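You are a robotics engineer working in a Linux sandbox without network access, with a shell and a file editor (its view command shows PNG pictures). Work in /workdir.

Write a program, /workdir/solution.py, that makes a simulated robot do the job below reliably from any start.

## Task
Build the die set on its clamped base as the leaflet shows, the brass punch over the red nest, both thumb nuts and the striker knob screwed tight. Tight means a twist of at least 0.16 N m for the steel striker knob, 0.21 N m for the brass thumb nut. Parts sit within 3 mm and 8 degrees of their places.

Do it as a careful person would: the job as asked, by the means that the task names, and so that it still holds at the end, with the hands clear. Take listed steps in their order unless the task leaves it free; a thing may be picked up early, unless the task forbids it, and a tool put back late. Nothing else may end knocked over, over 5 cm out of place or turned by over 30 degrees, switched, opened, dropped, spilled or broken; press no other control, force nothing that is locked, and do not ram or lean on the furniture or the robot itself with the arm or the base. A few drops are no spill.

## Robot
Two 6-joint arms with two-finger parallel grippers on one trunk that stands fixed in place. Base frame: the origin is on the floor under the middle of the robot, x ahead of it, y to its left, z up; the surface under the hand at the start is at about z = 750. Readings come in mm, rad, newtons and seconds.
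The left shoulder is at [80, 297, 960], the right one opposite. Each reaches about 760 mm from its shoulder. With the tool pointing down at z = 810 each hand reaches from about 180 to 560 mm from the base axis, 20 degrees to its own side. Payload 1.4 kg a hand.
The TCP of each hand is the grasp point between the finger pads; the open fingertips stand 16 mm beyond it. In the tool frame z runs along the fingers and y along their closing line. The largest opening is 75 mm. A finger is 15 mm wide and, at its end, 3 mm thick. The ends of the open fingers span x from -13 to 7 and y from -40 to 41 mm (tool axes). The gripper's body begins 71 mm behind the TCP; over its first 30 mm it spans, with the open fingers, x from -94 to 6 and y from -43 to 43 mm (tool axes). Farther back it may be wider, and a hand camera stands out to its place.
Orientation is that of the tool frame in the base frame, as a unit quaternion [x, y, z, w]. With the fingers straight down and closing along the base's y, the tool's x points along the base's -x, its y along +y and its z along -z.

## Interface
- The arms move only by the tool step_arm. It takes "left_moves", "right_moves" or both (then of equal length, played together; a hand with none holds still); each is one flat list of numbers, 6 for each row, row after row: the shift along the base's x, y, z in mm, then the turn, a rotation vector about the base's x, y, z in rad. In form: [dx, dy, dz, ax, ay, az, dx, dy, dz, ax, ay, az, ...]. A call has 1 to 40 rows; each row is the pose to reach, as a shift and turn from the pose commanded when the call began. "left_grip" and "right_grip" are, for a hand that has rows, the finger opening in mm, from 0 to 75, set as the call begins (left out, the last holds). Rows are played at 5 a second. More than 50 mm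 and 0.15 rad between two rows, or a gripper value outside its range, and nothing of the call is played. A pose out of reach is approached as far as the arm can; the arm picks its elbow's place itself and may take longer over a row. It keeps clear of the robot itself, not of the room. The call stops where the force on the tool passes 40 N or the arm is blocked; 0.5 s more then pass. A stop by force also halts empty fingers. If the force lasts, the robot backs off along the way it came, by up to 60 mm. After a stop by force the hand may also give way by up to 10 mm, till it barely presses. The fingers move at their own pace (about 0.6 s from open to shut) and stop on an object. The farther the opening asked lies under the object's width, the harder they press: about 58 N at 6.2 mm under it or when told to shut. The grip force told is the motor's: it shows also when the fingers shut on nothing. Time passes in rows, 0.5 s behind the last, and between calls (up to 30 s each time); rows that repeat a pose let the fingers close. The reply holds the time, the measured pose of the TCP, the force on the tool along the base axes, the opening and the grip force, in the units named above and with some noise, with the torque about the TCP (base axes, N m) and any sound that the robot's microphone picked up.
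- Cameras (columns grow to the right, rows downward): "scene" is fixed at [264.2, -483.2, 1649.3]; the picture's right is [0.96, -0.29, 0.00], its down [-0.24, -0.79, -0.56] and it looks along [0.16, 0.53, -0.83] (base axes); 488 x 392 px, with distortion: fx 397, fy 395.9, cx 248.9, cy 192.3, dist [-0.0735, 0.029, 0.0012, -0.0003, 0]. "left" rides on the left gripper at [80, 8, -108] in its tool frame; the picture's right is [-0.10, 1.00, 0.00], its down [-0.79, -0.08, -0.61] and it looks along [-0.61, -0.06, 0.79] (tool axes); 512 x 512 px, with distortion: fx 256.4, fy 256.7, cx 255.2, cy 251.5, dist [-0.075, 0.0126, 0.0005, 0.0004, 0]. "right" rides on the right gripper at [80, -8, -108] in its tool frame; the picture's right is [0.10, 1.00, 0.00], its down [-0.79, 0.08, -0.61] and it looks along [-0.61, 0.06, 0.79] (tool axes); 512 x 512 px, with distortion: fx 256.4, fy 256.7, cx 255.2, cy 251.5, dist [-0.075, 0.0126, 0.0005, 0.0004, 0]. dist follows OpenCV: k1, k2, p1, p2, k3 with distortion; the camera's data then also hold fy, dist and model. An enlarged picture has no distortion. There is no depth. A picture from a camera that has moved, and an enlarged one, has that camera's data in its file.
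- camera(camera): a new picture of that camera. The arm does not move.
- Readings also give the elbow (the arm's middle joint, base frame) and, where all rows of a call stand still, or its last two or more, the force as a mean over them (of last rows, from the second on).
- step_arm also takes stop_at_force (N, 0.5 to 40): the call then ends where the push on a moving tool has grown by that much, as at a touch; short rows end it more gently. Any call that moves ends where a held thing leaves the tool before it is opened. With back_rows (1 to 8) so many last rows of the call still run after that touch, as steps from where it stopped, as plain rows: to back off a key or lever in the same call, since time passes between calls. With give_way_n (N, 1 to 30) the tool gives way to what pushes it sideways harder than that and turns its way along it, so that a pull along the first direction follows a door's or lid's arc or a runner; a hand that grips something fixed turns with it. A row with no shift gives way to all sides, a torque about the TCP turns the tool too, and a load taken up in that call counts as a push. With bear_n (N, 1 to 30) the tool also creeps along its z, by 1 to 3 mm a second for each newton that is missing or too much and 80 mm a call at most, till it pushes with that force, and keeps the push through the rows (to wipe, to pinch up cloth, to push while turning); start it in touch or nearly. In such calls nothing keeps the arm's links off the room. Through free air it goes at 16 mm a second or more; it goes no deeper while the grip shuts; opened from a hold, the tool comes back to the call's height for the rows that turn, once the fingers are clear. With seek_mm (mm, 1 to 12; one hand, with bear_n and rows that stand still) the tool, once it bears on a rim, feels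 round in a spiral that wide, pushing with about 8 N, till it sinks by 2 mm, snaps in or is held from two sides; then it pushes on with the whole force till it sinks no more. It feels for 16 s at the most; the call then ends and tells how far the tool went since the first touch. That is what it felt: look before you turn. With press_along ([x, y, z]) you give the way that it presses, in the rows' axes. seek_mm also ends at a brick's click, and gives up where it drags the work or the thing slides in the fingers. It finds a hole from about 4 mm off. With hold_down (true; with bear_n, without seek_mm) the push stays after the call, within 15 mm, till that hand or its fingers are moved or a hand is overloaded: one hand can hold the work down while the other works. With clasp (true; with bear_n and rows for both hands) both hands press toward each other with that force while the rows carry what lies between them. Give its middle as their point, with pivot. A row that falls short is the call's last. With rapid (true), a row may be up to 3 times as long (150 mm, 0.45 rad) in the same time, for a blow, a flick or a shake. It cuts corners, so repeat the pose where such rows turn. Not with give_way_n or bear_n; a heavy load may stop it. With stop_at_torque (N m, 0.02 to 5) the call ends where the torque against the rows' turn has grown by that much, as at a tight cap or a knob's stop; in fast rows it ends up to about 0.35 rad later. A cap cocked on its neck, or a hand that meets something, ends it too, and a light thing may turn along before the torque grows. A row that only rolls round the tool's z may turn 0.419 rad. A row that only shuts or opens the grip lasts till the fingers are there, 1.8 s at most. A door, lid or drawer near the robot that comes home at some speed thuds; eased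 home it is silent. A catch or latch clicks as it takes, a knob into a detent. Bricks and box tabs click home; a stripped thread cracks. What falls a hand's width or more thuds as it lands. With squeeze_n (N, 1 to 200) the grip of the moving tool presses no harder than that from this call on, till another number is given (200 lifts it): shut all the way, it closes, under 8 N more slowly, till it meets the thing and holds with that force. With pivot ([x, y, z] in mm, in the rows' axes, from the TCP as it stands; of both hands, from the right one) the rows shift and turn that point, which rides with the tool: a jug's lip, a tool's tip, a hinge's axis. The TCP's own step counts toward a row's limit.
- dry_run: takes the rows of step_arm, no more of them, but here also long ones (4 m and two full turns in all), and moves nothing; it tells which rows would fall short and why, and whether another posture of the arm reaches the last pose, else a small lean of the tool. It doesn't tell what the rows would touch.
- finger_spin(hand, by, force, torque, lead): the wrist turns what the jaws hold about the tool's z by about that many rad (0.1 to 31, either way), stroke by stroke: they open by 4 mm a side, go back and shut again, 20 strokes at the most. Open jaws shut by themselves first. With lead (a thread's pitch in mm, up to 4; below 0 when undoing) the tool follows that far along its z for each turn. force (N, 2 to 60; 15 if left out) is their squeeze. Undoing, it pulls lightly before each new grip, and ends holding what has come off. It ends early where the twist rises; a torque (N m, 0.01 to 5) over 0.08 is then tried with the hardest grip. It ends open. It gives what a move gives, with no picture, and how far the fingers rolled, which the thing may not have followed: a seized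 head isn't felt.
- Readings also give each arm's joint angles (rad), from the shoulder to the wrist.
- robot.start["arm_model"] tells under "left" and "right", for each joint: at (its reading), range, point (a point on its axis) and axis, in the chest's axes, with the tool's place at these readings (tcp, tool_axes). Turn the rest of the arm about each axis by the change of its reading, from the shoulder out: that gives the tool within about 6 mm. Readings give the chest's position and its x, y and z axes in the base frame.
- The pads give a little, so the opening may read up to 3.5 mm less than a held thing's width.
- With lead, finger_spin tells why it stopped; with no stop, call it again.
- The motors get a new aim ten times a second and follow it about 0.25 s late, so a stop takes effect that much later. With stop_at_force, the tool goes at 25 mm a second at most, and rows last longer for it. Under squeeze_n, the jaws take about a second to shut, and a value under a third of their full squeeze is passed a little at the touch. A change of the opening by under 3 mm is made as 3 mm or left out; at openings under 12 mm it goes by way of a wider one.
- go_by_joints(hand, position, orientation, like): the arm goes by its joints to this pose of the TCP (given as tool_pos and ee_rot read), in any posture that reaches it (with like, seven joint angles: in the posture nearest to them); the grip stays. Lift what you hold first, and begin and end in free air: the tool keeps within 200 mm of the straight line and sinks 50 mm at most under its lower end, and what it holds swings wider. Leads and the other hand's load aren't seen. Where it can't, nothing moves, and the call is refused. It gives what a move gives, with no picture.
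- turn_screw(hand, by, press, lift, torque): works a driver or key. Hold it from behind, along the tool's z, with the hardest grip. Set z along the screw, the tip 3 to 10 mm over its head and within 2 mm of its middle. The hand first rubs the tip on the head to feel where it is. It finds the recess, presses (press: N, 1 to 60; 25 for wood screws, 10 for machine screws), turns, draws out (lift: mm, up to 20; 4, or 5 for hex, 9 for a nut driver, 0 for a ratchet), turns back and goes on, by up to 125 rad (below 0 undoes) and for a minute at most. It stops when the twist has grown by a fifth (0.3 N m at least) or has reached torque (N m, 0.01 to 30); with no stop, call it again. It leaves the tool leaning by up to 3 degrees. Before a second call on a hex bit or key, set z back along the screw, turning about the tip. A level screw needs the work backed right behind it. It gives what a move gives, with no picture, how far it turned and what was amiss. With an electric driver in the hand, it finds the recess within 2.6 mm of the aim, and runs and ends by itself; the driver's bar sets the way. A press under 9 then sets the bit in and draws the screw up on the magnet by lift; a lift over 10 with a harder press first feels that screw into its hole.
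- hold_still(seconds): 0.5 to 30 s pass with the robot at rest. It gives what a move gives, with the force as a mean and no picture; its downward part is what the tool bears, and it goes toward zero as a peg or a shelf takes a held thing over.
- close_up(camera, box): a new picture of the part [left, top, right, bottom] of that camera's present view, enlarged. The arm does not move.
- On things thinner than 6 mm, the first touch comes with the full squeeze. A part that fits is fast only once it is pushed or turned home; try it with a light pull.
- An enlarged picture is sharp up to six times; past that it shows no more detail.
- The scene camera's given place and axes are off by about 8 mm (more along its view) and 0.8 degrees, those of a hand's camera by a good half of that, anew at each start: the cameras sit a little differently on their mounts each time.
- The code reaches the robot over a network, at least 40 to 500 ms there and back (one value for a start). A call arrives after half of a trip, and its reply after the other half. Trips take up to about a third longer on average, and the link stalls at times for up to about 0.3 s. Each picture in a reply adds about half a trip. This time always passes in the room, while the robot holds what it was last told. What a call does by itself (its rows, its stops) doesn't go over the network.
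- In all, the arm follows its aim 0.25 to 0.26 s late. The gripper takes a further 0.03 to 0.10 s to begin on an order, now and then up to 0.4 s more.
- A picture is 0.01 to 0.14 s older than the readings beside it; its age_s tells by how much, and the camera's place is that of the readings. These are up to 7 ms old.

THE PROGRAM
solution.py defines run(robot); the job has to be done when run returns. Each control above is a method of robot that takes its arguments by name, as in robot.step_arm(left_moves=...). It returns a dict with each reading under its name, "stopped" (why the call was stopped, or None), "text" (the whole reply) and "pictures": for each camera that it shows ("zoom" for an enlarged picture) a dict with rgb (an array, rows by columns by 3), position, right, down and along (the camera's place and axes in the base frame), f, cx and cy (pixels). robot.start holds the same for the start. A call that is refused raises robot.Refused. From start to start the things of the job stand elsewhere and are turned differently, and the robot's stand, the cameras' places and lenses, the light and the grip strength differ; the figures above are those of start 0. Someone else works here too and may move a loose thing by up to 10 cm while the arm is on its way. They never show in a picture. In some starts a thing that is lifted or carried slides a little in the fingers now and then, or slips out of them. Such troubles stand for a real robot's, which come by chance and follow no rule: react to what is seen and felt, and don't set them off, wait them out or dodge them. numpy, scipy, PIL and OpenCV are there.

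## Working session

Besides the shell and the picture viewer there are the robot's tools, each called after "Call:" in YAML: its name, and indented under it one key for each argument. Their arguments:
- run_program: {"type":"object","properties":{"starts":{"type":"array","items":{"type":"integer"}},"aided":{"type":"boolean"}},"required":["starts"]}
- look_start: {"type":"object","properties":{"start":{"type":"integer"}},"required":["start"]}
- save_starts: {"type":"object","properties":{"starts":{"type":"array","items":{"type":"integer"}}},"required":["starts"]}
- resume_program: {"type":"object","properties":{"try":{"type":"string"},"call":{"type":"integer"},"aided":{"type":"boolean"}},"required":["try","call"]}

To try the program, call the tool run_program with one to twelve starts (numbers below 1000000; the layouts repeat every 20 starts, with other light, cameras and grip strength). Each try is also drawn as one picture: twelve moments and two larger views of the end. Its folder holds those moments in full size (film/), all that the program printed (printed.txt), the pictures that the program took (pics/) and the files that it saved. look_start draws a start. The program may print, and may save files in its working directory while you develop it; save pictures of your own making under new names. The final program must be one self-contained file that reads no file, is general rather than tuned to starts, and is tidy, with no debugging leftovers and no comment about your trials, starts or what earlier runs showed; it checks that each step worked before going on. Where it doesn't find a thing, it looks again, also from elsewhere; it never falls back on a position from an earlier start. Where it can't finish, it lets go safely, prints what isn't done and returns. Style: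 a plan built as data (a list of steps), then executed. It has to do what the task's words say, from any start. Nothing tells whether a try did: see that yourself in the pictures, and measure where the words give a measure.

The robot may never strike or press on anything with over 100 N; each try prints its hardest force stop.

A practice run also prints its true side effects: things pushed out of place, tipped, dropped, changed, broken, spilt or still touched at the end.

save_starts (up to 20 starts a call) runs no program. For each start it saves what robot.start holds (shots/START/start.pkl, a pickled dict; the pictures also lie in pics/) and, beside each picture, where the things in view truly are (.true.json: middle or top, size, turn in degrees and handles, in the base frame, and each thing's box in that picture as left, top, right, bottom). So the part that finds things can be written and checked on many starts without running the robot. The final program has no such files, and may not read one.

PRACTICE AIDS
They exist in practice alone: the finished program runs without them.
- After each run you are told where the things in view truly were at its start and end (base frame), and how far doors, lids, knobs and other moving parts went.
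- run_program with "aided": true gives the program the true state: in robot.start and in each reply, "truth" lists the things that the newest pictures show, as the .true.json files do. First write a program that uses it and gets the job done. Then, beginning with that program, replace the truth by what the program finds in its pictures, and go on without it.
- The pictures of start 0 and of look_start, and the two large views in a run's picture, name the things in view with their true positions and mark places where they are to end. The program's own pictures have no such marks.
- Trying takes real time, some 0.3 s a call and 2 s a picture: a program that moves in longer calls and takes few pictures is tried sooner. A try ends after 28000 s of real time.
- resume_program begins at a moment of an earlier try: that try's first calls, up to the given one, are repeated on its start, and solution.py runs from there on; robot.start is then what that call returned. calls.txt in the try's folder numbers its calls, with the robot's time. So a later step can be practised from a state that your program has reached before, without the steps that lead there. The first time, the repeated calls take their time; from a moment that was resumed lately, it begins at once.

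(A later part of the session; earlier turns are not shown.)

```bash
cd /workdir; wc -l src/*.py dev/*.py; cat src/a_geometry.py src/d_arm.py
```

```text
   294 src/a_geometry.py
   214 src/b_vision.py
   154 src/c_things.py
   188 src/d_arm.py
   140 src/e_scene.py
   102 src/g_skills.py
   370 src/h_job.py
    59 src/i_plan.py
    57 dev/bundle.py
    10 dev/calls.py
    20 dev/core.py
    99 dev/dbg.py
    27 dev/e1.py
    78 dev/e2.py
    67 dev/e3.py
    98 dev/e4.py
    39 dev/e5.py
    27 dev/e6.py
    16 dev/e7.py
    24 dev/e8.py
    21 dev/e9.py
     5 dev/ed.py
    33 dev/ex.py
    37 dev/kin.py
    57 dev/mock.py
     9 dev/off.py
    27 dev/plot.py
    22 dev/show.py
     5 dev/sol_dev.py
    19 dev/stats.py
    27 dev/t1.py
    22 dev/t10.py
    57 dev/t11.py
    30 dev/t12.py
    14 dev/t13.py
     5 dev/t14.py
    31 dev/t15.py
    14 dev/t16.py
    16 dev/t17.py
    14 dev/t18.py
    24 dev/t19.py
     8 dev/t19b.py
    19 dev/t2.py
    18 dev/t20.py
    30 dev/t21.py
     8 dev/t22.py
    21 dev/t23.py
    31 dev/t24.py
    24 dev/t25.py
    25 dev/t26.py
    20 dev/t27.py
    22 dev/t28.py
    17 dev/t29.py
    15 dev/t3.py
    25 dev/t30.py
    16 dev/t31.py
    14 dev/t32.py
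    21 dev/t4.py
    39 dev/t5.py
    64 dev/t6.py
    25 dev/t7.py
    24 dev/t8.py
    45 dev/t9.py
  3103 total
import functools
import itertools
from collections import namedtuple

import cv2
import numpy as np
from scipy.spatial import ConvexHull
from scipy.spatial.transform import Rotation

# ---------------------------------------------------------------- frames

UP = np.array([0.0, 0.0, 1.0])
norm = np.linalg.norm


def unit(v):
    return np.asarray(v, float) / max(norm(v), 1e-9)


def turn(vector):
    return Rotation.from_rotvec(np.asarray(vector, float)).as_matrix()


def turn_of(R):
    return Rotation.from_matrix(R).as_rotvec()


def frame(p=(0, 0, 0), R=None):
    T = np.eye(4)
    T[:3, 3] = p
    if R is not None:
        T[:3, :3] = R
    return T


def flat(x, y, z, yaw=0.0):
    """An upright frame; yaw in degrees."""
    return frame((x, y, z), turn(UP * np.radians(yaw)))


def inv(T):
    return frame(-T[:3, :3].T @ T[:3, 3], T[:3, :3].T)


def apply(T, P):
    return np.asarray(P, float) @ T[:3, :3].T + T[:3, 3]


def about(point, vector):
    """The motion that turns by a rotation vector about a point."""
    R = turn(vector)
    return frame(point - R @ point, R)


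def shifted(T, d):
    return frame(T[:3, 3] + d, T[:3, :3])


def between(A, B, s):
    w = turn_of(B[:3, :3] @ A[:3, :3].T)
    return frame(A[:3, 3] + s * (B[:3, 3] - A[:3, 3]), turn(s * w) @ A[:3, :3])


def gap(A, B):
    """Distance in mm and angle in degrees between two frames."""
    return norm(A[:3, 3] - B[:3, 3]), np.degrees(norm(turn_of(A[:3, :3] @ B[:3, :3].T)))


def yaw_of(T):
    return np.degrees(np.arctan2(T[1, 0], T[0, 0]))


def lean_of(T):
    return np.degrees(np.arccos(np.clip(T[2, 2], -1, 1)))


def wrap(degrees, period=360.0):
    return (degrees + period / 2) % period - period / 2


def swing(a, b):
    """The least rotation vector that takes direction a to direction b."""
    c = np.cross(a, b)
    return unit(c) * np.arctan2(norm(c), np.dot(a, b))


def tool_axes(heading, tilt, bank=0.0):
    """Tool pointing down, its camera looking toward `heading`, the fingers tilted that way."""
    return Rotation.from_euler("ZXY", [heading, bank, -tilt], degrees=True).as_matrix() @ np.diag([-1.0, 1, -1])


def carry(T):
    """The matrix that takes twists from a frame to its parent."""
    R = T[:3, :3]
    return np.block([[R, np.cross(T[:3, 3], R.T).T], [np.zeros((3, 3)), R]])


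def screws(twists):
    """The motions that twists (rows: shift, then turn) lead to."""
    v, w = np.atleast_2d(twists)[:, :3], np.atleast_2d(twists)[:, 3:]
    angle = np.maximum(norm(w, axis=1, keepdims=True), 1e-4)
    across = np.cross(w, v)
    T = np.tile(np.eye(4), (len(v), 1, 1))
    T[:, :3, :3] = turn(w)
    T[:, :3, 3] = v + across * (1 - np.cos(angle)) / angle ** 2 + np.cross(w, across) * (angle - np.sin(angle)) / angle ** 3
    return T


def moved(X, twist):
    return screws(twist)[0] @ X


def twist_of(T):
    w = turn_of(T[:3, :3])
    return np.r_[np.linalg.solve(screws(np.c_[np.eye(3), [w, w, w]])[:, :3, 3].T, T[:3, 3]), w]


def modes(T, shift, angle):
    """Doubt about a frame: twists (columns) for shifts in mm and turns in degrees along its axes."""
    return carry(T) * np.r_[np.broadcast_to(shift, 3), np.radians(np.broadcast_to(angle, 3))]


# ---------------------------------------------------------------- shapes


class Solid:
    """A convex body given by its corners."""

    def __init__(self, corners):
        self.corners = np.asarray(corners, float)
        planes = ConvexHull(self.corners).equations
        self.planes = planes[np.unique(planes.round(4), axis=0, return_index=True)[1]]
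        self.middle = (self.corners.min(0) + self.corners.max(0)) / 2
        self.radius = norm(self.corners - self.middle, axis=1).max()

    def distance(self, P):
        return (P @ self.planes[:, :3].T + self.planes[:, 3]).max(1)

    def skin(self, step):
        """Points all over the surface, about `step` apart."""
        spans = [np.linspace(a, b, int((b - a) / step) + 2) for a, b in zip(self.corners.min(0), self.corners.max(0))]
        grid = np.stack(np.meshgrid(*spans), -1).reshape(-1, 3)
        heights = grid @ self.planes[:, :3].T + self.planes[:, 3]
        height = heights.max(1)
        return (grid - height[:, None] * self.planes[heights.argmax(1), :3])[np.abs(height) < step / 2]

    def hides(self, eye, P, margin):
        """Which points lie behind the body, grown by `margin`, as seen from `eye`."""
        start = self.planes[:, :3] @ eye + self.planes[:, 3] - margin
        rate = (P - eye) @ self.planes[:, :3].T
        t = -start / np.where(np.abs(rate) < 1e-9, 1e-9, rate)
        enter = np.where(rate < 0, t, 0).max(1)
        leave = np.where(rate < 0, 1, t).min(1)
        return np.maximum(enter, 0) < np.minimum(leave, 1)


def box_corners(xs, ys, zs):
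    return list(itertools.product(xs, ys, zs))


def circle(n):
    a = (np.arange(n) + 0.5) * 2 * np.pi / n
    return np.c_[np.cos(a), np.sin(a), np.zeros(n)]


class Shape:
    """Something with edges to find in a picture, and solids that hide others or stand in the way."""
    solids = ()

    def edges(self, eye):
        """Points on the edges, the edges' directions there, and which of them show from `eye`."""
        return np.zeros((0, 3)), np.zeros((0, 3)), np.zeros(0, bool)


class Obstacle(Shape):
    def __init__(self, corners):
        self.solids = [Solid(corners)]


class Ring(Shape):
    """A level circle: the rim of a hole or of a painted dot."""

    def __init__(self, x, y, z, r):
        out = circle(int(np.clip(2.5 * r, 16, 32)))
        self.points, self.along, self.z = out * r + (x, y, z), np.cross(UP, out), z

    def edges(self, eye):
        return self.points, self.along, np.full(len(self.points), eye[2] > self.z)


class Block(Shape):
    """A box; its lowest edges, which lie in shadow when it stands on something, count only if `foot`."""

    def __init__(self, xs, ys, zs, step=5.0, foot=True):
        self.solids = [Solid(box_corners(xs, ys, zs))]
        span, eye3, rows = np.array([xs, ys, zs], float), np.eye(3), []
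        for a, i, j in itertools.product(range(3), (0, 1), (0, 1)):
            b, c = (a + 1) % 3, (a + 2) % 3
            if not foot and ((b == 2 and i == 0) or (c == 2 and j == 0)):
                continue
            n = max(2, round((span[a, 1] - span[a, 0]) / step))
            for s in (np.arange(n) + 1) / (n + 1):
                p = eye3[a] * (span[a, 0] + s * np.ptp(span[a])) + eye3[b] * span[b, i] + eye3[c] * span[c, j]
                rows.append([p, eye3[a], eye3[b] * (2 * i - 1), eye3[c] * (2 * j - 1)])
        self.points, self.along, self.face_a, self.face_b = np.array(rows).transpose(1, 0, 2)

    def edges(self, eye):
        view = eye - self.points
        view /= norm(view, axis=1)[:, None]
        a, b = (view * self.face_a).sum(1), (view * self.face_b).sum(1)
        grazing = (np.minimum(a, b) > 0) & (np.minimum(a, b) < 0.12)
        return self.points, self.along, (np.maximum(a, b) > 0.05) & ~grazing


class Lathe(Shape):
    """An upright turned part. `profile` is (radius, z) from the bottom up; its outline counts as
    edges, and so do the circles at the profile points listed in `creases`."""

    def __init__(self, profile, creases=(), x=0.0, y=0.0, step=2.0):
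        self.profile, self.creases, self.step = np.array(profile, float), creases, step
        self.origin = np.array([x, y, 0.0])
        d = np.diff(self.profile, axis=0)
        self.normals = np.vstack([(0, -1), np.c_[d[:, 1], -d[:, 0]] / norm(d, axis=1)[:, None], (0, 1)])
        runs = np.split(self.profile, 1 + np.flatnonzero(np.abs(d[:, 1]) < 1e-6))
        self.solids = [Solid(np.vstack([circle(16) * r + UP * z for r, z in run]) + self.origin) for run in runs]

    def edges(self, eye):
        eye = eye - self.origin
        points, along, shows = [], [], []
        for i, (r, z) in enumerate(self.profile):
            out = circle(int(np.clip(2 * np.pi * r / self.step, 16, 40)))
            P = out * r + UP * z
            below, above = (((eye - P) * (out * n[0] + UP * n[1])).sum(1) > 0 for n in self.normals[i:i + 2])
            points.append(P)
            along.append(np.cross(UP, out))
            shows.append((below != above) | (below & above & (i in self.creases)))
        for (r0, z0), (r1, z1), (nr, nz) in zip(self.profile, self.profile[1:], self.normals[1:]):
            n = int((z1 - z0) / self.step + 0.25)
            if n == 0:
                continue
            cosine = (r0 - nz * (eye[2] - z0) / nr) / max(np.hypot(*eye[:2]), 1e-6)
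            for side in (-1, 1):
                a = np.arctan2(eye[1], eye[0]) + side * np.arccos(np.clip(cosine, -1, 1))
                out = np.array([np.cos(a), np.sin(a), 0])
                A, B = out * r0 + UP * z0, out * r1 + UP * z1
                points.append(A + np.outer((np.arange(n) + 0.5) / n, B - A))
                along.append(np.tile(unit(B - A), (n, 1)))
                shows.append(np.full(n, abs(cosine) < 1))
        return np.vstack(points) + self.origin, np.vstack(along), np.concatenate(shows)


class Lines(Shape):
    """Straight edges that always show."""

    def __init__(self, segments, step=2.0):
        points, along = [], []
        for A, B in np.array(segments, float):
            n = max(2, round(norm(B - A) / step))
            points.append(A + np.outer((np.arange(n) + 0.5) / n, B - A))
            along.append(np.tile(unit(B - A), (n, 1)))
        self.points, self.along = np.vstack(points), np.vstack(along)

    def edges(self, eye):
        return self.points, self.along, np.ones(len(self.points), bool)


class Placed(Shape):
    """Shapes that sit at a pose on something else."""

    def __init__(self, pose, shapes):
        self.pose, self.shapes = pose, shapes

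    def edges(self, eye):
        points, along, shows = edges_of(self.shapes, apply(inv(self.pose), eye))
        return apply(self.pose, points), along @ self.pose[:3, :3].T, shows


def edges_of(shapes, eye):
    return [np.concatenate(x) for x in zip(*(s.edges(eye) for s in shapes))]


def hidden(P, screens):
    """Which points (camera frame) lie behind screens, each a (pose, shapes, margin)."""
    out = np.zeros(len(P), bool)
    for X, shapes, margin in screens:
        out |= hidden(P, [(X @ s.pose, s.shapes, margin) for s in shapes if isinstance(s, Placed)])
        back = inv(X)
        eye, Q = back[:3, 3], apply(back, P)
        rays = (Q - eye) / norm(Q - eye, axis=1)[:, None]
        for solid in (s for shape in shapes for s in shape.solids):
            near = ~out & (norm(np.cross(rays, solid.middle - eye), axis=1) < solid.radius + 3)
            if near.any():
                out[near] = solid.hides(eye, Q[near], margin)
    return out
# ---------------------------------------------------------------- the arms

JOINTS = [0, 1, 3, 4, 5, 6]
BAND = np.array([0.9, 4.6, 2.2, 10.0, 9.5, 8.3]) * 1e-3  # how far friction keeps a joint off its aim, rad
GIVE = np.array([0.0, 1.8, 2.5, 22.0, 35.0, 0.0]) * 1e-6  # how far a load turns a joint, rad for each N mm
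READING_NOISE, JOINT_NOISE = np.array([0.1, 0.1, 0.1, 6e-4, 6e-4, 6e-4]), 1e-3


class Chain:
    """An arm's kinematics, for many postures at once."""

    def __init__(self, model, chest):
        self.at, self.limits, points, axes = (np.array(model[k], float)[JOINTS] for k in ("at", "range", "point", "axis"))
        self.points, self.axes = apply(chest, points), axes @ chest[:3, :3].T / norm(axes, axis=1)[:, None]
        self.tool = chest @ frame(model["tcp"], turn(turn_of(np.array(model["tool_axes"]).T)))
        self.limits[2, 0] = 0.3

    def forward(self, q):
        """Tool poses, and their Jacobians about the tool point."""
        q = np.atleast_2d(q)
        T, places, axes = np.tile(np.eye(4), (len(q), 1, 1)), [], []
        for point, axis, angle in zip(self.points, self.axes, (q - self.at).T):
            places.append(T[:, :3, :3] @ point + T[:, :3, 3])
            axes.append(T[:, :3, :3] @ axis)
            step = np.tile(np.eye(4), (len(q), 1, 1))
            step[:, :3, :3] = turn(np.outer(angle, axis))
            step[:, :3, 3] = point - step[:, :3, :3] @ point
            T = T @ step
        T = T @ self.tool
        places, axes = np.array(places), np.array(axes)
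        return T, np.concatenate([np.cross(axes, T[:, :3, 3] - places), axes], axis=2).transpose(1, 2, 0)

    def pose(self, q):
        return self.forward(q)[0][0]

    def inverse(self, goals):
        """Elbow-up postures for tool poses; NaN where a pose is out of reach."""
        goals = np.reshape(goals, (-1, 4, 4))
        out = goals[:, :2, 3] - 170 * goals[:, :2, 2] - 44 * goals[:, :2, 0] - self.points[0, :2]
        now = self.points[3, :2] - self.points[0, :2]
        q = np.tile([0.0, 0.6, 1.4, 0.8, np.pi / 2, 0.0], (len(goals), 1))
        q[:, 0] = self.at[0] + self.axes[0, 2] * (np.arctan2(out[:, 1], out[:, 0]) - np.arctan2(now[1], now[0]))
        weights, busy = np.array([1, 1, 1, 200, 200, 200.0]), np.arange(len(goals))
        for _ in range(30):
            T, J = self.forward(q[busy])
            G, J = goals[busy], J * weights[:, None]
            miss = np.c_[G[:, :3, 3] - T[:, :3, 3], turn_of(G[:, :3, :3] @ T[:, :3, :3].transpose(0, 2, 1))] * weights
            Jt = J.transpose(0, 2, 1)
            step = np.linalg.solve(Jt @ J + 20 * np.eye(6), Jt @ miss[:, :, None])[:, :, 0]
            q[busy] += step / np.maximum(1, np.abs(step).max(1, keepdims=True) / 0.4)
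            q[:, 2] = np.maximum(q[:, 2], 0.2)
            busy = busy[norm(miss, axis=1) > 0.02]
            if len(busy) == 0:
                break
        q[busy] = np.nan
        return q

    def room(self, q):
        """How far each posture is from the nearest joint limit."""
        return np.nan_to_num(np.minimum(q - self.limits[:, 0], self.limits[:, 1] - q).min(-1), nan=-1.0)


class Trouble(Exception):
    """A step didn't go as it should."""


def eased(n):
    return (1 - np.cos(np.linspace(0, np.pi, n + 1)[1:])) / 2


class Arm:
    """One arm. `q` is what the motors read; the joints truly stand at `q + offsets`."""

    def __init__(self, robot, side):
        self.robot, self.side = robot, side
        chest = frame(robot.start["chest position"], turn(turn_of(np.array(robot.start["chest axes"]).T)))
        self.chain = Chain(robot.start["arm_model"][side], chest)
        self.mount, self.white, self.knows_mount = nominal_mount(side), 1.0, False
        self.offsets, self.band, self.way = np.zeros(6), BAND, np.zeros(6)
        self.read(robot.start)
        self.command, self.unsure = self.chain.pose(self.q), 0.3  # the pose that the robot was last told
        self.held = self.grip = None  # the part in the hand, and its pose in the tool frame

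    def read(self, reply):
        self.stopped = reply.get("stopped")
        self.width = reply[self.side + "_width"]
        self.force, self.moment = np.array(reply[self.side + "_ft_force"]), np.array(reply[self.side + "_moment"])
        q = np.array(reply[self.side + "_joint angles"], float)[JOINTS]
        R = Rotation.from_quat(reply[self.side + "_ee_rot"]).as_matrix()
        (T,), (J,) = self.chain.forward(q)
        miss = np.r_[reply[self.side + "_tool_pos"] - T[:3, 3], turn_of(R @ T[:3, :3].T)] / READING_NOISE
        J = J / READING_NOISE[:, None]
        self.q = q + np.linalg.solve(J.T @ J + np.eye(6) / JOINT_NOISE ** 2, J.T @ miss)

    def tool(self):
        return self.chain.pose(self.q + self.offsets)

    def camera(self):
        return self.tool() @ self.mount

    def postures(self, poses):
        return self.chain.inverse(poses) - self.offsets

    def room(self, poses):
        return self.chain.room(self.postures(poses))

    def weight(self):
        return 0.0 if self.held is None else 9.81 * self.held.mass

    def play(self, poses, opening=None, **options):
        """Send commanded poses as rows; False if the robot stopped the call."""
        counts = [int(1 + max(d / 49, angle / 8.5)) for d, angle in map(gap, [self.command, *poses], poses)]
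        poses = [between(A, B, (i + 1) / n) for A, B, n in zip([self.command, *poses], poses, counts) for i in range(n)]
        for first in range(0, len(poses), 40):
            part, start = np.array(poses[first:first + 40]), self.command
            rows = np.c_[part[:, :3, 3] - start[:3, 3], turn_of(part[:, :3, :3] @ start[:3, :3].T)]
            call = {self.side + "_moves": rows.ravel().tolist(), **options}
            if opening is not None:
                call[self.side + "_grip"] = float(np.clip(opening, 0, 75))
            self.read(self.robot.step_arm(**call))
            self.command = part[-1]
            if self.stopped:
                self.command, self.way, self.unsure = self.chain.pose(self.q), np.zeros(6), 0.8
                return False
        return True

    def follow(self, path, free=True, **options):
        """Run through postures, each aim led by the joints' friction and the load. `free` expects no touch."""
        if self.chain.room(path).min() < 0:
            raise Trouble("a pose is out of reach")
        aims, mark = [], self.q
        for q, J in zip(path, self.chain.forward(path)[1]):
            moves = np.abs(q - mark) > 0.15 * BAND
            self.way, mark = np.where(moves, np.sign(q - mark), self.way), np.where(moves, q, mark)
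            aims.append(q + self.way * self.band + self.weight() * GIVE * J[2])
        done = self.play(self.chain.forward(aims + aims[-1:])[0], **options)
        if self.held is not None and self.width < self.held.width - 6:
            raise Trouble(f"the {self.held.name} slipped out of the fingers")
        if free and not done:
            raise Trouble(f"the {self.side} arm was stopped ({self.stopped})")
        if free and np.abs(path[-1] - path[max(0, len(path) - 3)]).max() < 0.06:
            self.learn(path[-1])
        return done

    def learn(self, wanted):
        """Put part of a miss in free air down to the wrist's friction, and part to the command."""
        self.band = self.band + 0.08 * np.clip((wanted - self.q) * self.way, -0.005, 0.005) * (BAND > 0.005)
        T, goal = self.chain.forward([self.q, wanted])[0]
        step = between(np.eye(4), inv(goal) @ T, self.unsure)
        self.command, self.unsure = self.command @ step, max(0.12, 0.6 * self.unsure)

    def calm_rows(self, q):
        """In how many rows the arm gets to a posture without being left swinging."""
        return 2 + int(18 * np.sqrt(np.nan_to_num(np.abs(q - self.q)[:3]).max()))

    def travel(self, q, pace=1.0, **options):
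        """Go to a posture by the joints."""
        poses = self.chain.forward(np.linspace(self.q, q, 21))[0]
        longest = max(max(d / 42, angle / 7) for d, angle in map(gap, poses, poses[1:]))
        rows = max(self.calm_rows(q), int(np.ceil(20 * longest * np.pi / 2 / pace)))
        return self.follow(self.q + np.outer(eased(rows), q - self.q), **options)

    def slide(self, goal, speed=60.0, **options):
        """Take the tool straight to a pose, at a mean speed in mm/s."""
        start = self.tool()
        distance, angle = gap(start, goal)
        rows = max(self.calm_rows(self.postures(goal)[0]), int(np.ceil(max(5 * distance / speed, angle / 4.5))))
        return self.follow(self.postures([between(start, goal, s) for s in eased(rows)]), **options)

    def set_fingers(self, opening, **options):
        return self.play([self.command], opening, **options)

    def picture(self, points, margin=12.0):
        """An enlarged picture that holds these points of the camera's frame."""
        points = points[points[:, 2] > 25]
        flat_on = points[:, :2] / points[:, 2:]
        uv = np.clip(256 + 256 * flat_on * (1 - 0.06 * np.minimum((flat_on ** 2).sum(1, keepdims=True), 2)), 0, 511)
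        half = int(np.clip(np.ptp(uv, axis=0).max() / 2 + margin, 42, 255))
        u, v = np.clip((uv.min(0) + uv.max(0)) / 2, half, 511 - half).astype(int).tolist()
        reply = self.robot.close_up(camera=self.side, box=[u - half, v - half, u + half, v + half])
        return Picture(reply["pictures"]["zoom"], self.white)

    def view(self):
        """All that the camera sees. The grey body of the gripper tells the colour of the light."""
        data = self.robot.close_up(camera=self.side, box=[0, 0, 512, 512])["pictures"]["zoom"]
        grey = data["rgb"][440:500, 220:292].mean((0, 1)) + 1
        self.white = grey / grey.mean()
        return Picture(data, self.white)
```

```bash
cd /workdir; cat src/c_things.py src/e_scene.py
```

```text
# ---------------------------------------------------------------- the things of the job (mm)

TABLE = 750.0
BASE_TOP = 18.0
POST_X, POCKET_X, POCKET_DEPTH = 64.0, 23.0, 8.0
SHOULDER, STUD_TIP = BASE_TOP + 98.0, BASE_TOP + 116.0


class Thing:
    """A rigid thing. Its frame lies in the middle of its foot, z up; `pose` is None until it is found."""

    def __init__(self, name, colour, shapes, width=0.0, hold=0.0, mass=0.05, is_round=False):
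        self.name, self.colour, self.shapes, self.mass, self.is_round = name, colour, shapes, mass, is_round
        self.width, self.hold = width, hold  # across what, and from which height up, the fingers take it
        self.solids = [solid for shape in shapes for solid in shape.solids]
        self.corners = np.vstack([solid.corners for solid in self.solids])
        self.skin = np.vstack([solid.skin(6.0) for solid in self.solids])
        self.height = self.corners[:, 2].max()
        self.pose = self.on = self.seat = None  # also what carries it, and its pose on that
        self.dots, self.gates = [], ()

    def core(self):
        """Points inside the thing, which show its colour from any side."""
        if self.is_round:
            return np.vstack([circle(3) * 0.25 * self.width + UP * (self.hold + s * (self.height - self.hold)) for s in (0.3, 0.9)])
        x, y, z = self.solids[0].corners.max(0)
        return np.array(box_corners(np.linspace(8 - x, x - 8, 7), np.linspace(8 - y, y - 8, int(y / 16) + 1), [z]))

    def halo(self):
        """Points just beside the thing."""
        x, y, z = self.solids[0].corners.max(0)
        out = circle(20) / np.abs(circle(20)).max(1, keepdims=True) * (x + 9, y + 9, 0)
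        return np.vstack([out[::2], out[1::2] + UP * z])


def post(x):
    return [Lathe([(5, BASE_TOP), (5, SHOULDER - 0.8), (4.2, SHOULDER)], x=x, step=3.0),
            Lathe([(4, SHOULDER), (4, STUD_TIP - 2.8), (3, STUD_TIP)], creases=(2,), x=x, step=1.2)]


def make_base():
    shapes = [Block((-87.8, 87.8), (-45.8, 37.7), (0, BASE_TOP), foot=False)]
    for s in (-1, 1):
        shapes += post(s * POST_X)
        shapes += [Ring(s * POCKET_X, -32, BASE_TOP, 7), Ring(s * POCKET_X, 0, BASE_TOP, 17.3),
                   Block(sorted((s * 81.4, s * 111.7)), (-15.6, 7.6), (BASE_TOP, BASE_TOP + 4.8), foot=False),
                   Obstacle(box_corners(sorted((s * 88, s * 111.5)), (-15.5, 7.5), (0, BASE_TOP)))]
    base = Thing("base", "grey", shapes)
    base.dots = [circle(3) * 2 + (s * POCKET_X, -32, BASE_TOP) for s in (-1, 1)]
    return base


def make_rest():
    rails = [Block(sorted((s * 38, s * 50)), (-75, 75), (4.8, 16), foot=False) for s in (-1, 1)]
    return Thing("plate rest", "wood", [Block((-70, 70), (-75, 75), (0, 4.8), foot=False)] + rails)


def make_nest(name):
    shapes = [Lathe([(15, 0), (15.95, 1), (15.95, 24)], creases=(2,)), Ring(0, 0, 24, 12.45)]
    return Thing(name, "paint", shapes, width=32, hold=11.0, is_round=True)


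def make_spring(name):
    shapes = [Lathe([(10.7, 0), (10.7, 60)], creases=(1,)), Ring(0, 0, 60, 5.5)]
    return Thing(name, "gold", shapes, width=22, hold=42.0, is_round=True)


def make_bush(name):
    profile = [(12, 0), (12, 8), (9, 8), (9, 28.6), (7.8, 30.1)]
    shapes = [Lathe(profile, creases=(1, 3, 4), step=1.5), Ring(0, 0, 30.1, 5.15)]
    return Thing(name, "gold", shapes, width=18, hold=13.0, is_round=True)


def make_nut(name):
    shapes = [Lathe([(9, 0), (9, 5), (14.7, 5), (14.7, 15)], creases=(3,), step=1.5), Ring(0, 0, 15, 4.25)]
    return Thing(name, "gold", shapes, width=30, hold=3.0, is_round=True)


def make_punch(name, colour):
    shapes = [Lathe([(4.5, 0), (6, 1.5), (6, 28.3), (9.55, 28.3), (9.55, 37.4), (8.95, 38)], creases=(5,), step=1.5)]
    return Thing(name, colour, shapes, width=19, hold=29.5, is_round=True)


def make_knob(name):
    profile = [(3.1, 0), (3.1, 2), (4, 2), (4, 8.2), (14, 8.2), (14, 22.3), (12, 25), (6, 26.7), (1, 27)]
    return Thing(name, "grey", [Lathe(profile, creases=(5, 6), step=1.5)], width=28, hold=10.5, is_round=True)


def make_plate(name, colour, width, thickness, holes):
    shapes = [Block((-82, 82), (-width / 2, width / 2), (0, thickness), step=3.0)]
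    shapes += [Ring(x, 0, thickness, r) for x, r in holes]
    return Thing(name, colour, shapes, width=width, hold=-2.0, mass=0.5)


def make_things():
    """The base, and the three holders with the parts that their pegs, holes and rails are made for."""
    board = Thing("peg board", "wood", [Block((-88, 88), (-95, 95), (0, 8), foot=False)])
    block, rest = Thing("punch block", "wood", [Block((-80, 80), (-22, 22), (0, 34))]), make_rest()
    silver = make_plate("silver plate", "grey", 40, 12, [(-64, 9.33), (64, 9.33), (-23, 6.34), (23, 6.34)])
    green = make_plate("green plate", "green", 34, 10, [(-64, 5.43), (64, 5.43), (0, 4.29)])
    places = [(make_nest("red nest"), board, (56, -60, 9)), (make_nest("blue nest"), board, (-56, -60, 9)),
              (make_spring("first spring"), board, (-58, 64, 9)), (make_spring("second spring"), board, (0, 64, 9)),
              (make_bush("first bush"), board, (58, 2, 9)), (make_bush("second bush"), board, (58, 62, 9)),
              (make_nut("first nut"), board, (0, 2, 9)), (make_nut("second nut"), board, (-58, 2, 9)),
              (make_punch("brass punch", "gold"), block, (55, 0, 6)), (make_punch("black punch", "grey"), block, (-55, 0, 6)),
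              (make_knob("knob"), block, (0, 0, 26)), (silver, rest, (0, -45, 16)), (green, rest, (0, 40, 16))]
    for part, holder, place in places:
        part.on, part.seat = holder, frame(place)
    return [make_base(), board, block, rest] + [part for part, _, _ in places]


def patches_of(thing, load):
    """The colours that a thing shows, with its load, and those that it doesn't show beside it."""
    parts = [(part.colour, apply(part.seat, part.core()), 1.0) for part in load]
    parts += [("paint", dot, 1.0) for dot in thing.dots]
    own = max(1.0, len(parts) / 3)
    return parts + [(thing.colour, thing.core(), own), (thing.colour, thing.halo(), -0.7 * own), ("table", thing.halo(), 0.5 * own)]


# ---------------------------------------------------------------- the hand (tool frame)

FINGER_TIP, FINGER_BACK = 16.0, 6.5
PAD = np.array([-1.5, 0.0, 10.0])


def nominal_mount(side):
    s = 1 if side == "left" else -1
    axes = [[-0.0979 * s, -0.7869, -0.6093], [0.9952, -0.0774 * s, -0.06 * s], [0.0, -0.6123, 0.7907]]
    return frame((80, 7.85 * s, -107.8), turn(turn_of(np.array(axes))))


@functools.lru_cache(maxsize=None)
def hand_shapes(opening):
    """The fingers from their tips up, then the gripper's body."""
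    sections = [(FINGER_TIP, -6, 3), (-9, -28, 8), (-37, -52, 22), (-50, -92, 34), (-60, -92, 34)]
    shapes = []
    for pair, s in itertools.product(zip(sections, sections[1:]), (-1, 1)):
        shapes.append(Obstacle([corner for z, x, thickness in pair for corner in
                                box_corners((x, FINGER_BACK), (s * opening / 2, s * (opening / 2 + thickness)), [z])]))
    return shapes + [Obstacle(box_corners((-92, FINGER_BACK), (-47, 47), (-84, -58))),
                     Obstacle(box_corners((-90, -14), (-30, 30), (-260, -84)))]


CAMERA_SHAPES = [Obstacle(box_corners((64, 96), (-20, 20), (-124, -92))),
                 Obstacle(box_corners((-14, 64), (-12, 12), (-114, -102)))]


def finger_outline(opening):
    """The fingers' edges as the hand's own camera sees them."""
    edges = [((2.68, 3.98, 12), (2.74, 7.69, -9)), ((2.95, 10.49, -16), (2.88, 19.76, -38)), ((4.3, 0.7, 16), (4.3, 2, 16))]
    if opening >= 40:
        edges += [((-15.24, -0.06, 12), (-52.2, 2.09, -30)), ((-4, 0, 18.2), (3, 0, 18.2))]
    edges = np.array(edges) + (3.3, opening / 2, -4.3)
    return [Lines(np.vstack([edges, edges * (1, -1, 1)]), step=1.6)]
# ---------------------------------------------------------------- what is where

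OFFSET_DOUBT = np.radians([0.8, 1.0, 1.2, 2.5, 2.5, 2.5])
OFFSET_DRIFT, LOAD_DRIFT = 0.004, 0.008  # rad that an offset changes by over a long move, and for each kg
VIEW_SHIFT, VIEW_TURN = 0.4, 0.12  # mm and degrees that a single view is good for
GOOD_SHARE, GOOD_COUNT = 0.45, 14


class Scene:
    """The things' poses and the arms' joint offsets, estimated together by a Kalman filter."""

    def __init__(self, arms, things):
        self.arms, self.things = arms, {thing.name: thing for thing in things}
        self.slots = {item: slice(6 * i, 6 * i + 6) for i, item in enumerate(arms + things)}
        self.spread = np.zeros((6 * len(self.slots),) * 2)
        self.last_view = {arm: (arm.q, 0.0) for arm in arms}
        for arm in arms:
            self.spread[self.slots[arm], self.slots[arm]] = np.diag(OFFSET_DOUBT ** 2)

    def __getitem__(self, name):
        return self.things[name]

    def standing(self, but=()):
        return [t for t in self.things.values() if t.pose is not None and t not in but]

    def riders(self, thing):
        """All that a thing carries."""
        return [each for t in self.standing() if t.on is thing for each in [t] + self.riders(t)]

    def laden(self, thing):
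        """A thing's shapes together with those of its riders."""
        return thing.shapes + [Placed(inv(thing.pose) @ t.pose, t.shapes) for t in self.riders(thing)]

    def put(self, thing, pose, shift, angle, on=None):
        """Believe a thing to be at a pose, within a doubt along its own axes; `on` is what carries it."""
        slot = self.slots[thing]
        self.spread[slot], self.spread[:, slot], thing.pose, thing.on = 0, 0, pose, on
        if on is not None:
            thing.seat = inv(on.pose) @ pose
            link = carry(inv(thing.seat))
            self.spread[slot] = link @ self.spread[self.slots[on]]
            self.spread[:, slot] = self.spread[:, self.slots[on]] @ link.T
        self.loosen(thing, shift, angle)

    def forget(self, thing):
        for each in [thing] + self.riders(thing):
            each.pose = None

    def loosen(self, thing, shift, angle):
        """Allow that a thing has moved a little, and its riders with it."""
        doubt = np.zeros((len(self.spread), 6))
        for t in [thing] + self.riders(thing):
            doubt[self.slots[t]] = modes(inv(t.pose) @ thing.pose, shift, angle)
        self.spread += doubt @ doubt.T

    def drift(self, arm):
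        """The joint offsets change with posture and load."""
        (q, mass), now = self.last_view[arm], 0.0 if arm.held is None else arm.held.mass
        change = np.hypot(OFFSET_DRIFT * min(norm(arm.q - q), 1.0) ** 0.75, LOAD_DRIFT * (now - mass))
        self.spread[self.slots[arm], self.slots[arm]] += change ** 2 * np.eye(6)
        self.last_view[arm] = arm.q, now

    def shake(self, arm):
        """Allow that an arm's joint offsets are not what they seemed."""
        self.spread[self.slots[arm], self.slots[arm]] += np.diag((0.3 * OFFSET_DOUBT) ** 2)

    def screens(self, arm, thing):
        """All that can hide a thing from an arm's camera."""
        view, tool = inv(arm.camera()), inv(arm.mount)
        screens = [(tool, hand_shapes(round(arm.width)), 0.6)]
        if arm.held is not None and arm.held is not thing:
            screens.append((tool @ arm.grip, arm.held.shapes, 0.6))
        return screens + [(view @ t.pose, t.shapes, -0.6) for t in self.standing(but=[thing] + self.riders(thing))]

    def sight(self, arm, thing, pictures, spotted=False):
        """Fit a thing to pictures and learn from it; False if they don't show it where it should be.
        If it was just `spotted` by its colours, its place in the view is roughly known, but must fit better."""
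        self.drift(arm)
        (T,), (J,) = arm.chain.forward(arm.q + arm.offsets)
        view = inv(T @ arm.mount)
        X = view @ thing.pose
        H = np.zeros((6, len(self.spread)))
        H[:, self.slots[thing]] = carry(X)
        H[:, self.slots[arm]] = -carry(view @ frame(T[:3, 3])) @ J
        loose = modes(inv(arm.mount), VIEW_SHIFT, VIEW_TURN)
        S = H @ self.spread @ H.T + loose @ loose.T
        hint = modes(X @ frame(UP * thing.height / 2, turn(swing(UP, unit(inv(X)[:3, 3])))), (6, 6, 40), 8)
        doubt = np.linalg.inv(np.linalg.inv(S) + spotted * np.linalg.inv(hint @ hint.T))
        found = fit(pictures, X, self.laden(thing), np.linalg.cholesky((doubt + doubt.T) / 2), self.screens(arm, thing))
        if found.share < GOOD_SHARE + 0.07 * spotted or found.count < GOOD_COUNT:
            return False
        gain = self.spread @ H.T @ np.linalg.inv(S)
        change = gain @ twist_of(found.pose @ inv(X))
        self.spread -= gain @ (S - found.doubt @ found.doubt.T) @ gain.T
        for each in self.arms:
            each.offsets = each.offsets + change[self.slots[each]]
        for each in self.standing():
            each.pose = each.pose @ screws(change[self.slots[each]])[0]
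        return True

    def look(self, arm, thing):
        return self.sight(arm, thing, [self.picture(arm, thing)])

    def spot(self, arm, thing, view, middle):
        """Pick a thing out of a wide view by its colours, and make sure of it by its edges."""
        load = [t for t in self.things.values() if t.on is thing]
        others = [apply(t.pose, t.skin)[:, :2] for t in self.standing() if bool(t.width) == bool(thing.width)]
        yaws = [0] if thing.is_round else range(0, 360, 10)
        for score, pose in colour_matches(view, arm.camera(), patches_of(thing, load), middle, 220, TABLE, yaws):
            if score < 0.5 or any(norm(skin - pose[:2, 3], axis=1).min() < 6 for skin in others):
                continue
            self.put(thing, pose, (50, 50, 8 if thing.width else 0.7), (0.15, 0.15, 0 if thing.is_round else 12))
            for part in load:
                self.put(part, pose @ part.seat, (1, 1, 0.4), (0.3, 0.3, 0 if part.is_round else 1), thing)
            picture = self.picture(arm, thing, apply(pose, thing.halo()))
            if self.sight(arm, thing, [picture], spotted=True):
                return picture
            self.forget(thing)
        return None

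    def picture(self, arm, thing, *points):
        """An enlarged picture of a thing with its riders, and of further points."""
        corners = [apply(arm.tool() @ arm.grip if t is arm.held else t.pose, t.corners) for t in [thing] + self.riders(thing)]
        return arm.picture(apply(inv(arm.camera()), np.vstack(corners + list(points))))

    def clearance(self, poses, opening, but=()):
        """For each tool pose, how far the hand stays from all that stands about, up to 12 mm."""
        points = np.vstack([apply(t.pose, t.skin) for t in self.standing(but)])
        solids = [shape.solids[0] for shape in hand_shapes(round(opening)) + CAMERA_SHAPES]
        corners, out = np.vstack([solid.corners for solid in solids[2:]]), []
        for T in poses:
            P = apply(inv(T), points[norm(points - T[:3, 3], axis=1) < 200])
            P = P[P[:, 2] < FINGER_TIP + 12]
            least = min(12.0, apply(T, corners)[:, 2].min() - TABLE)
            for i, solid in enumerate(solids):
                near = P[(np.abs(P - solid.middle) < np.ptp(solid.corners, axis=0) / 2 + 12).all(1)]
                if len(near):
                    least = min(least, solid.distance(near).min() + (6.0 if i < 2 else 0.0))
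            out.append(least)
        return np.array(out)
```

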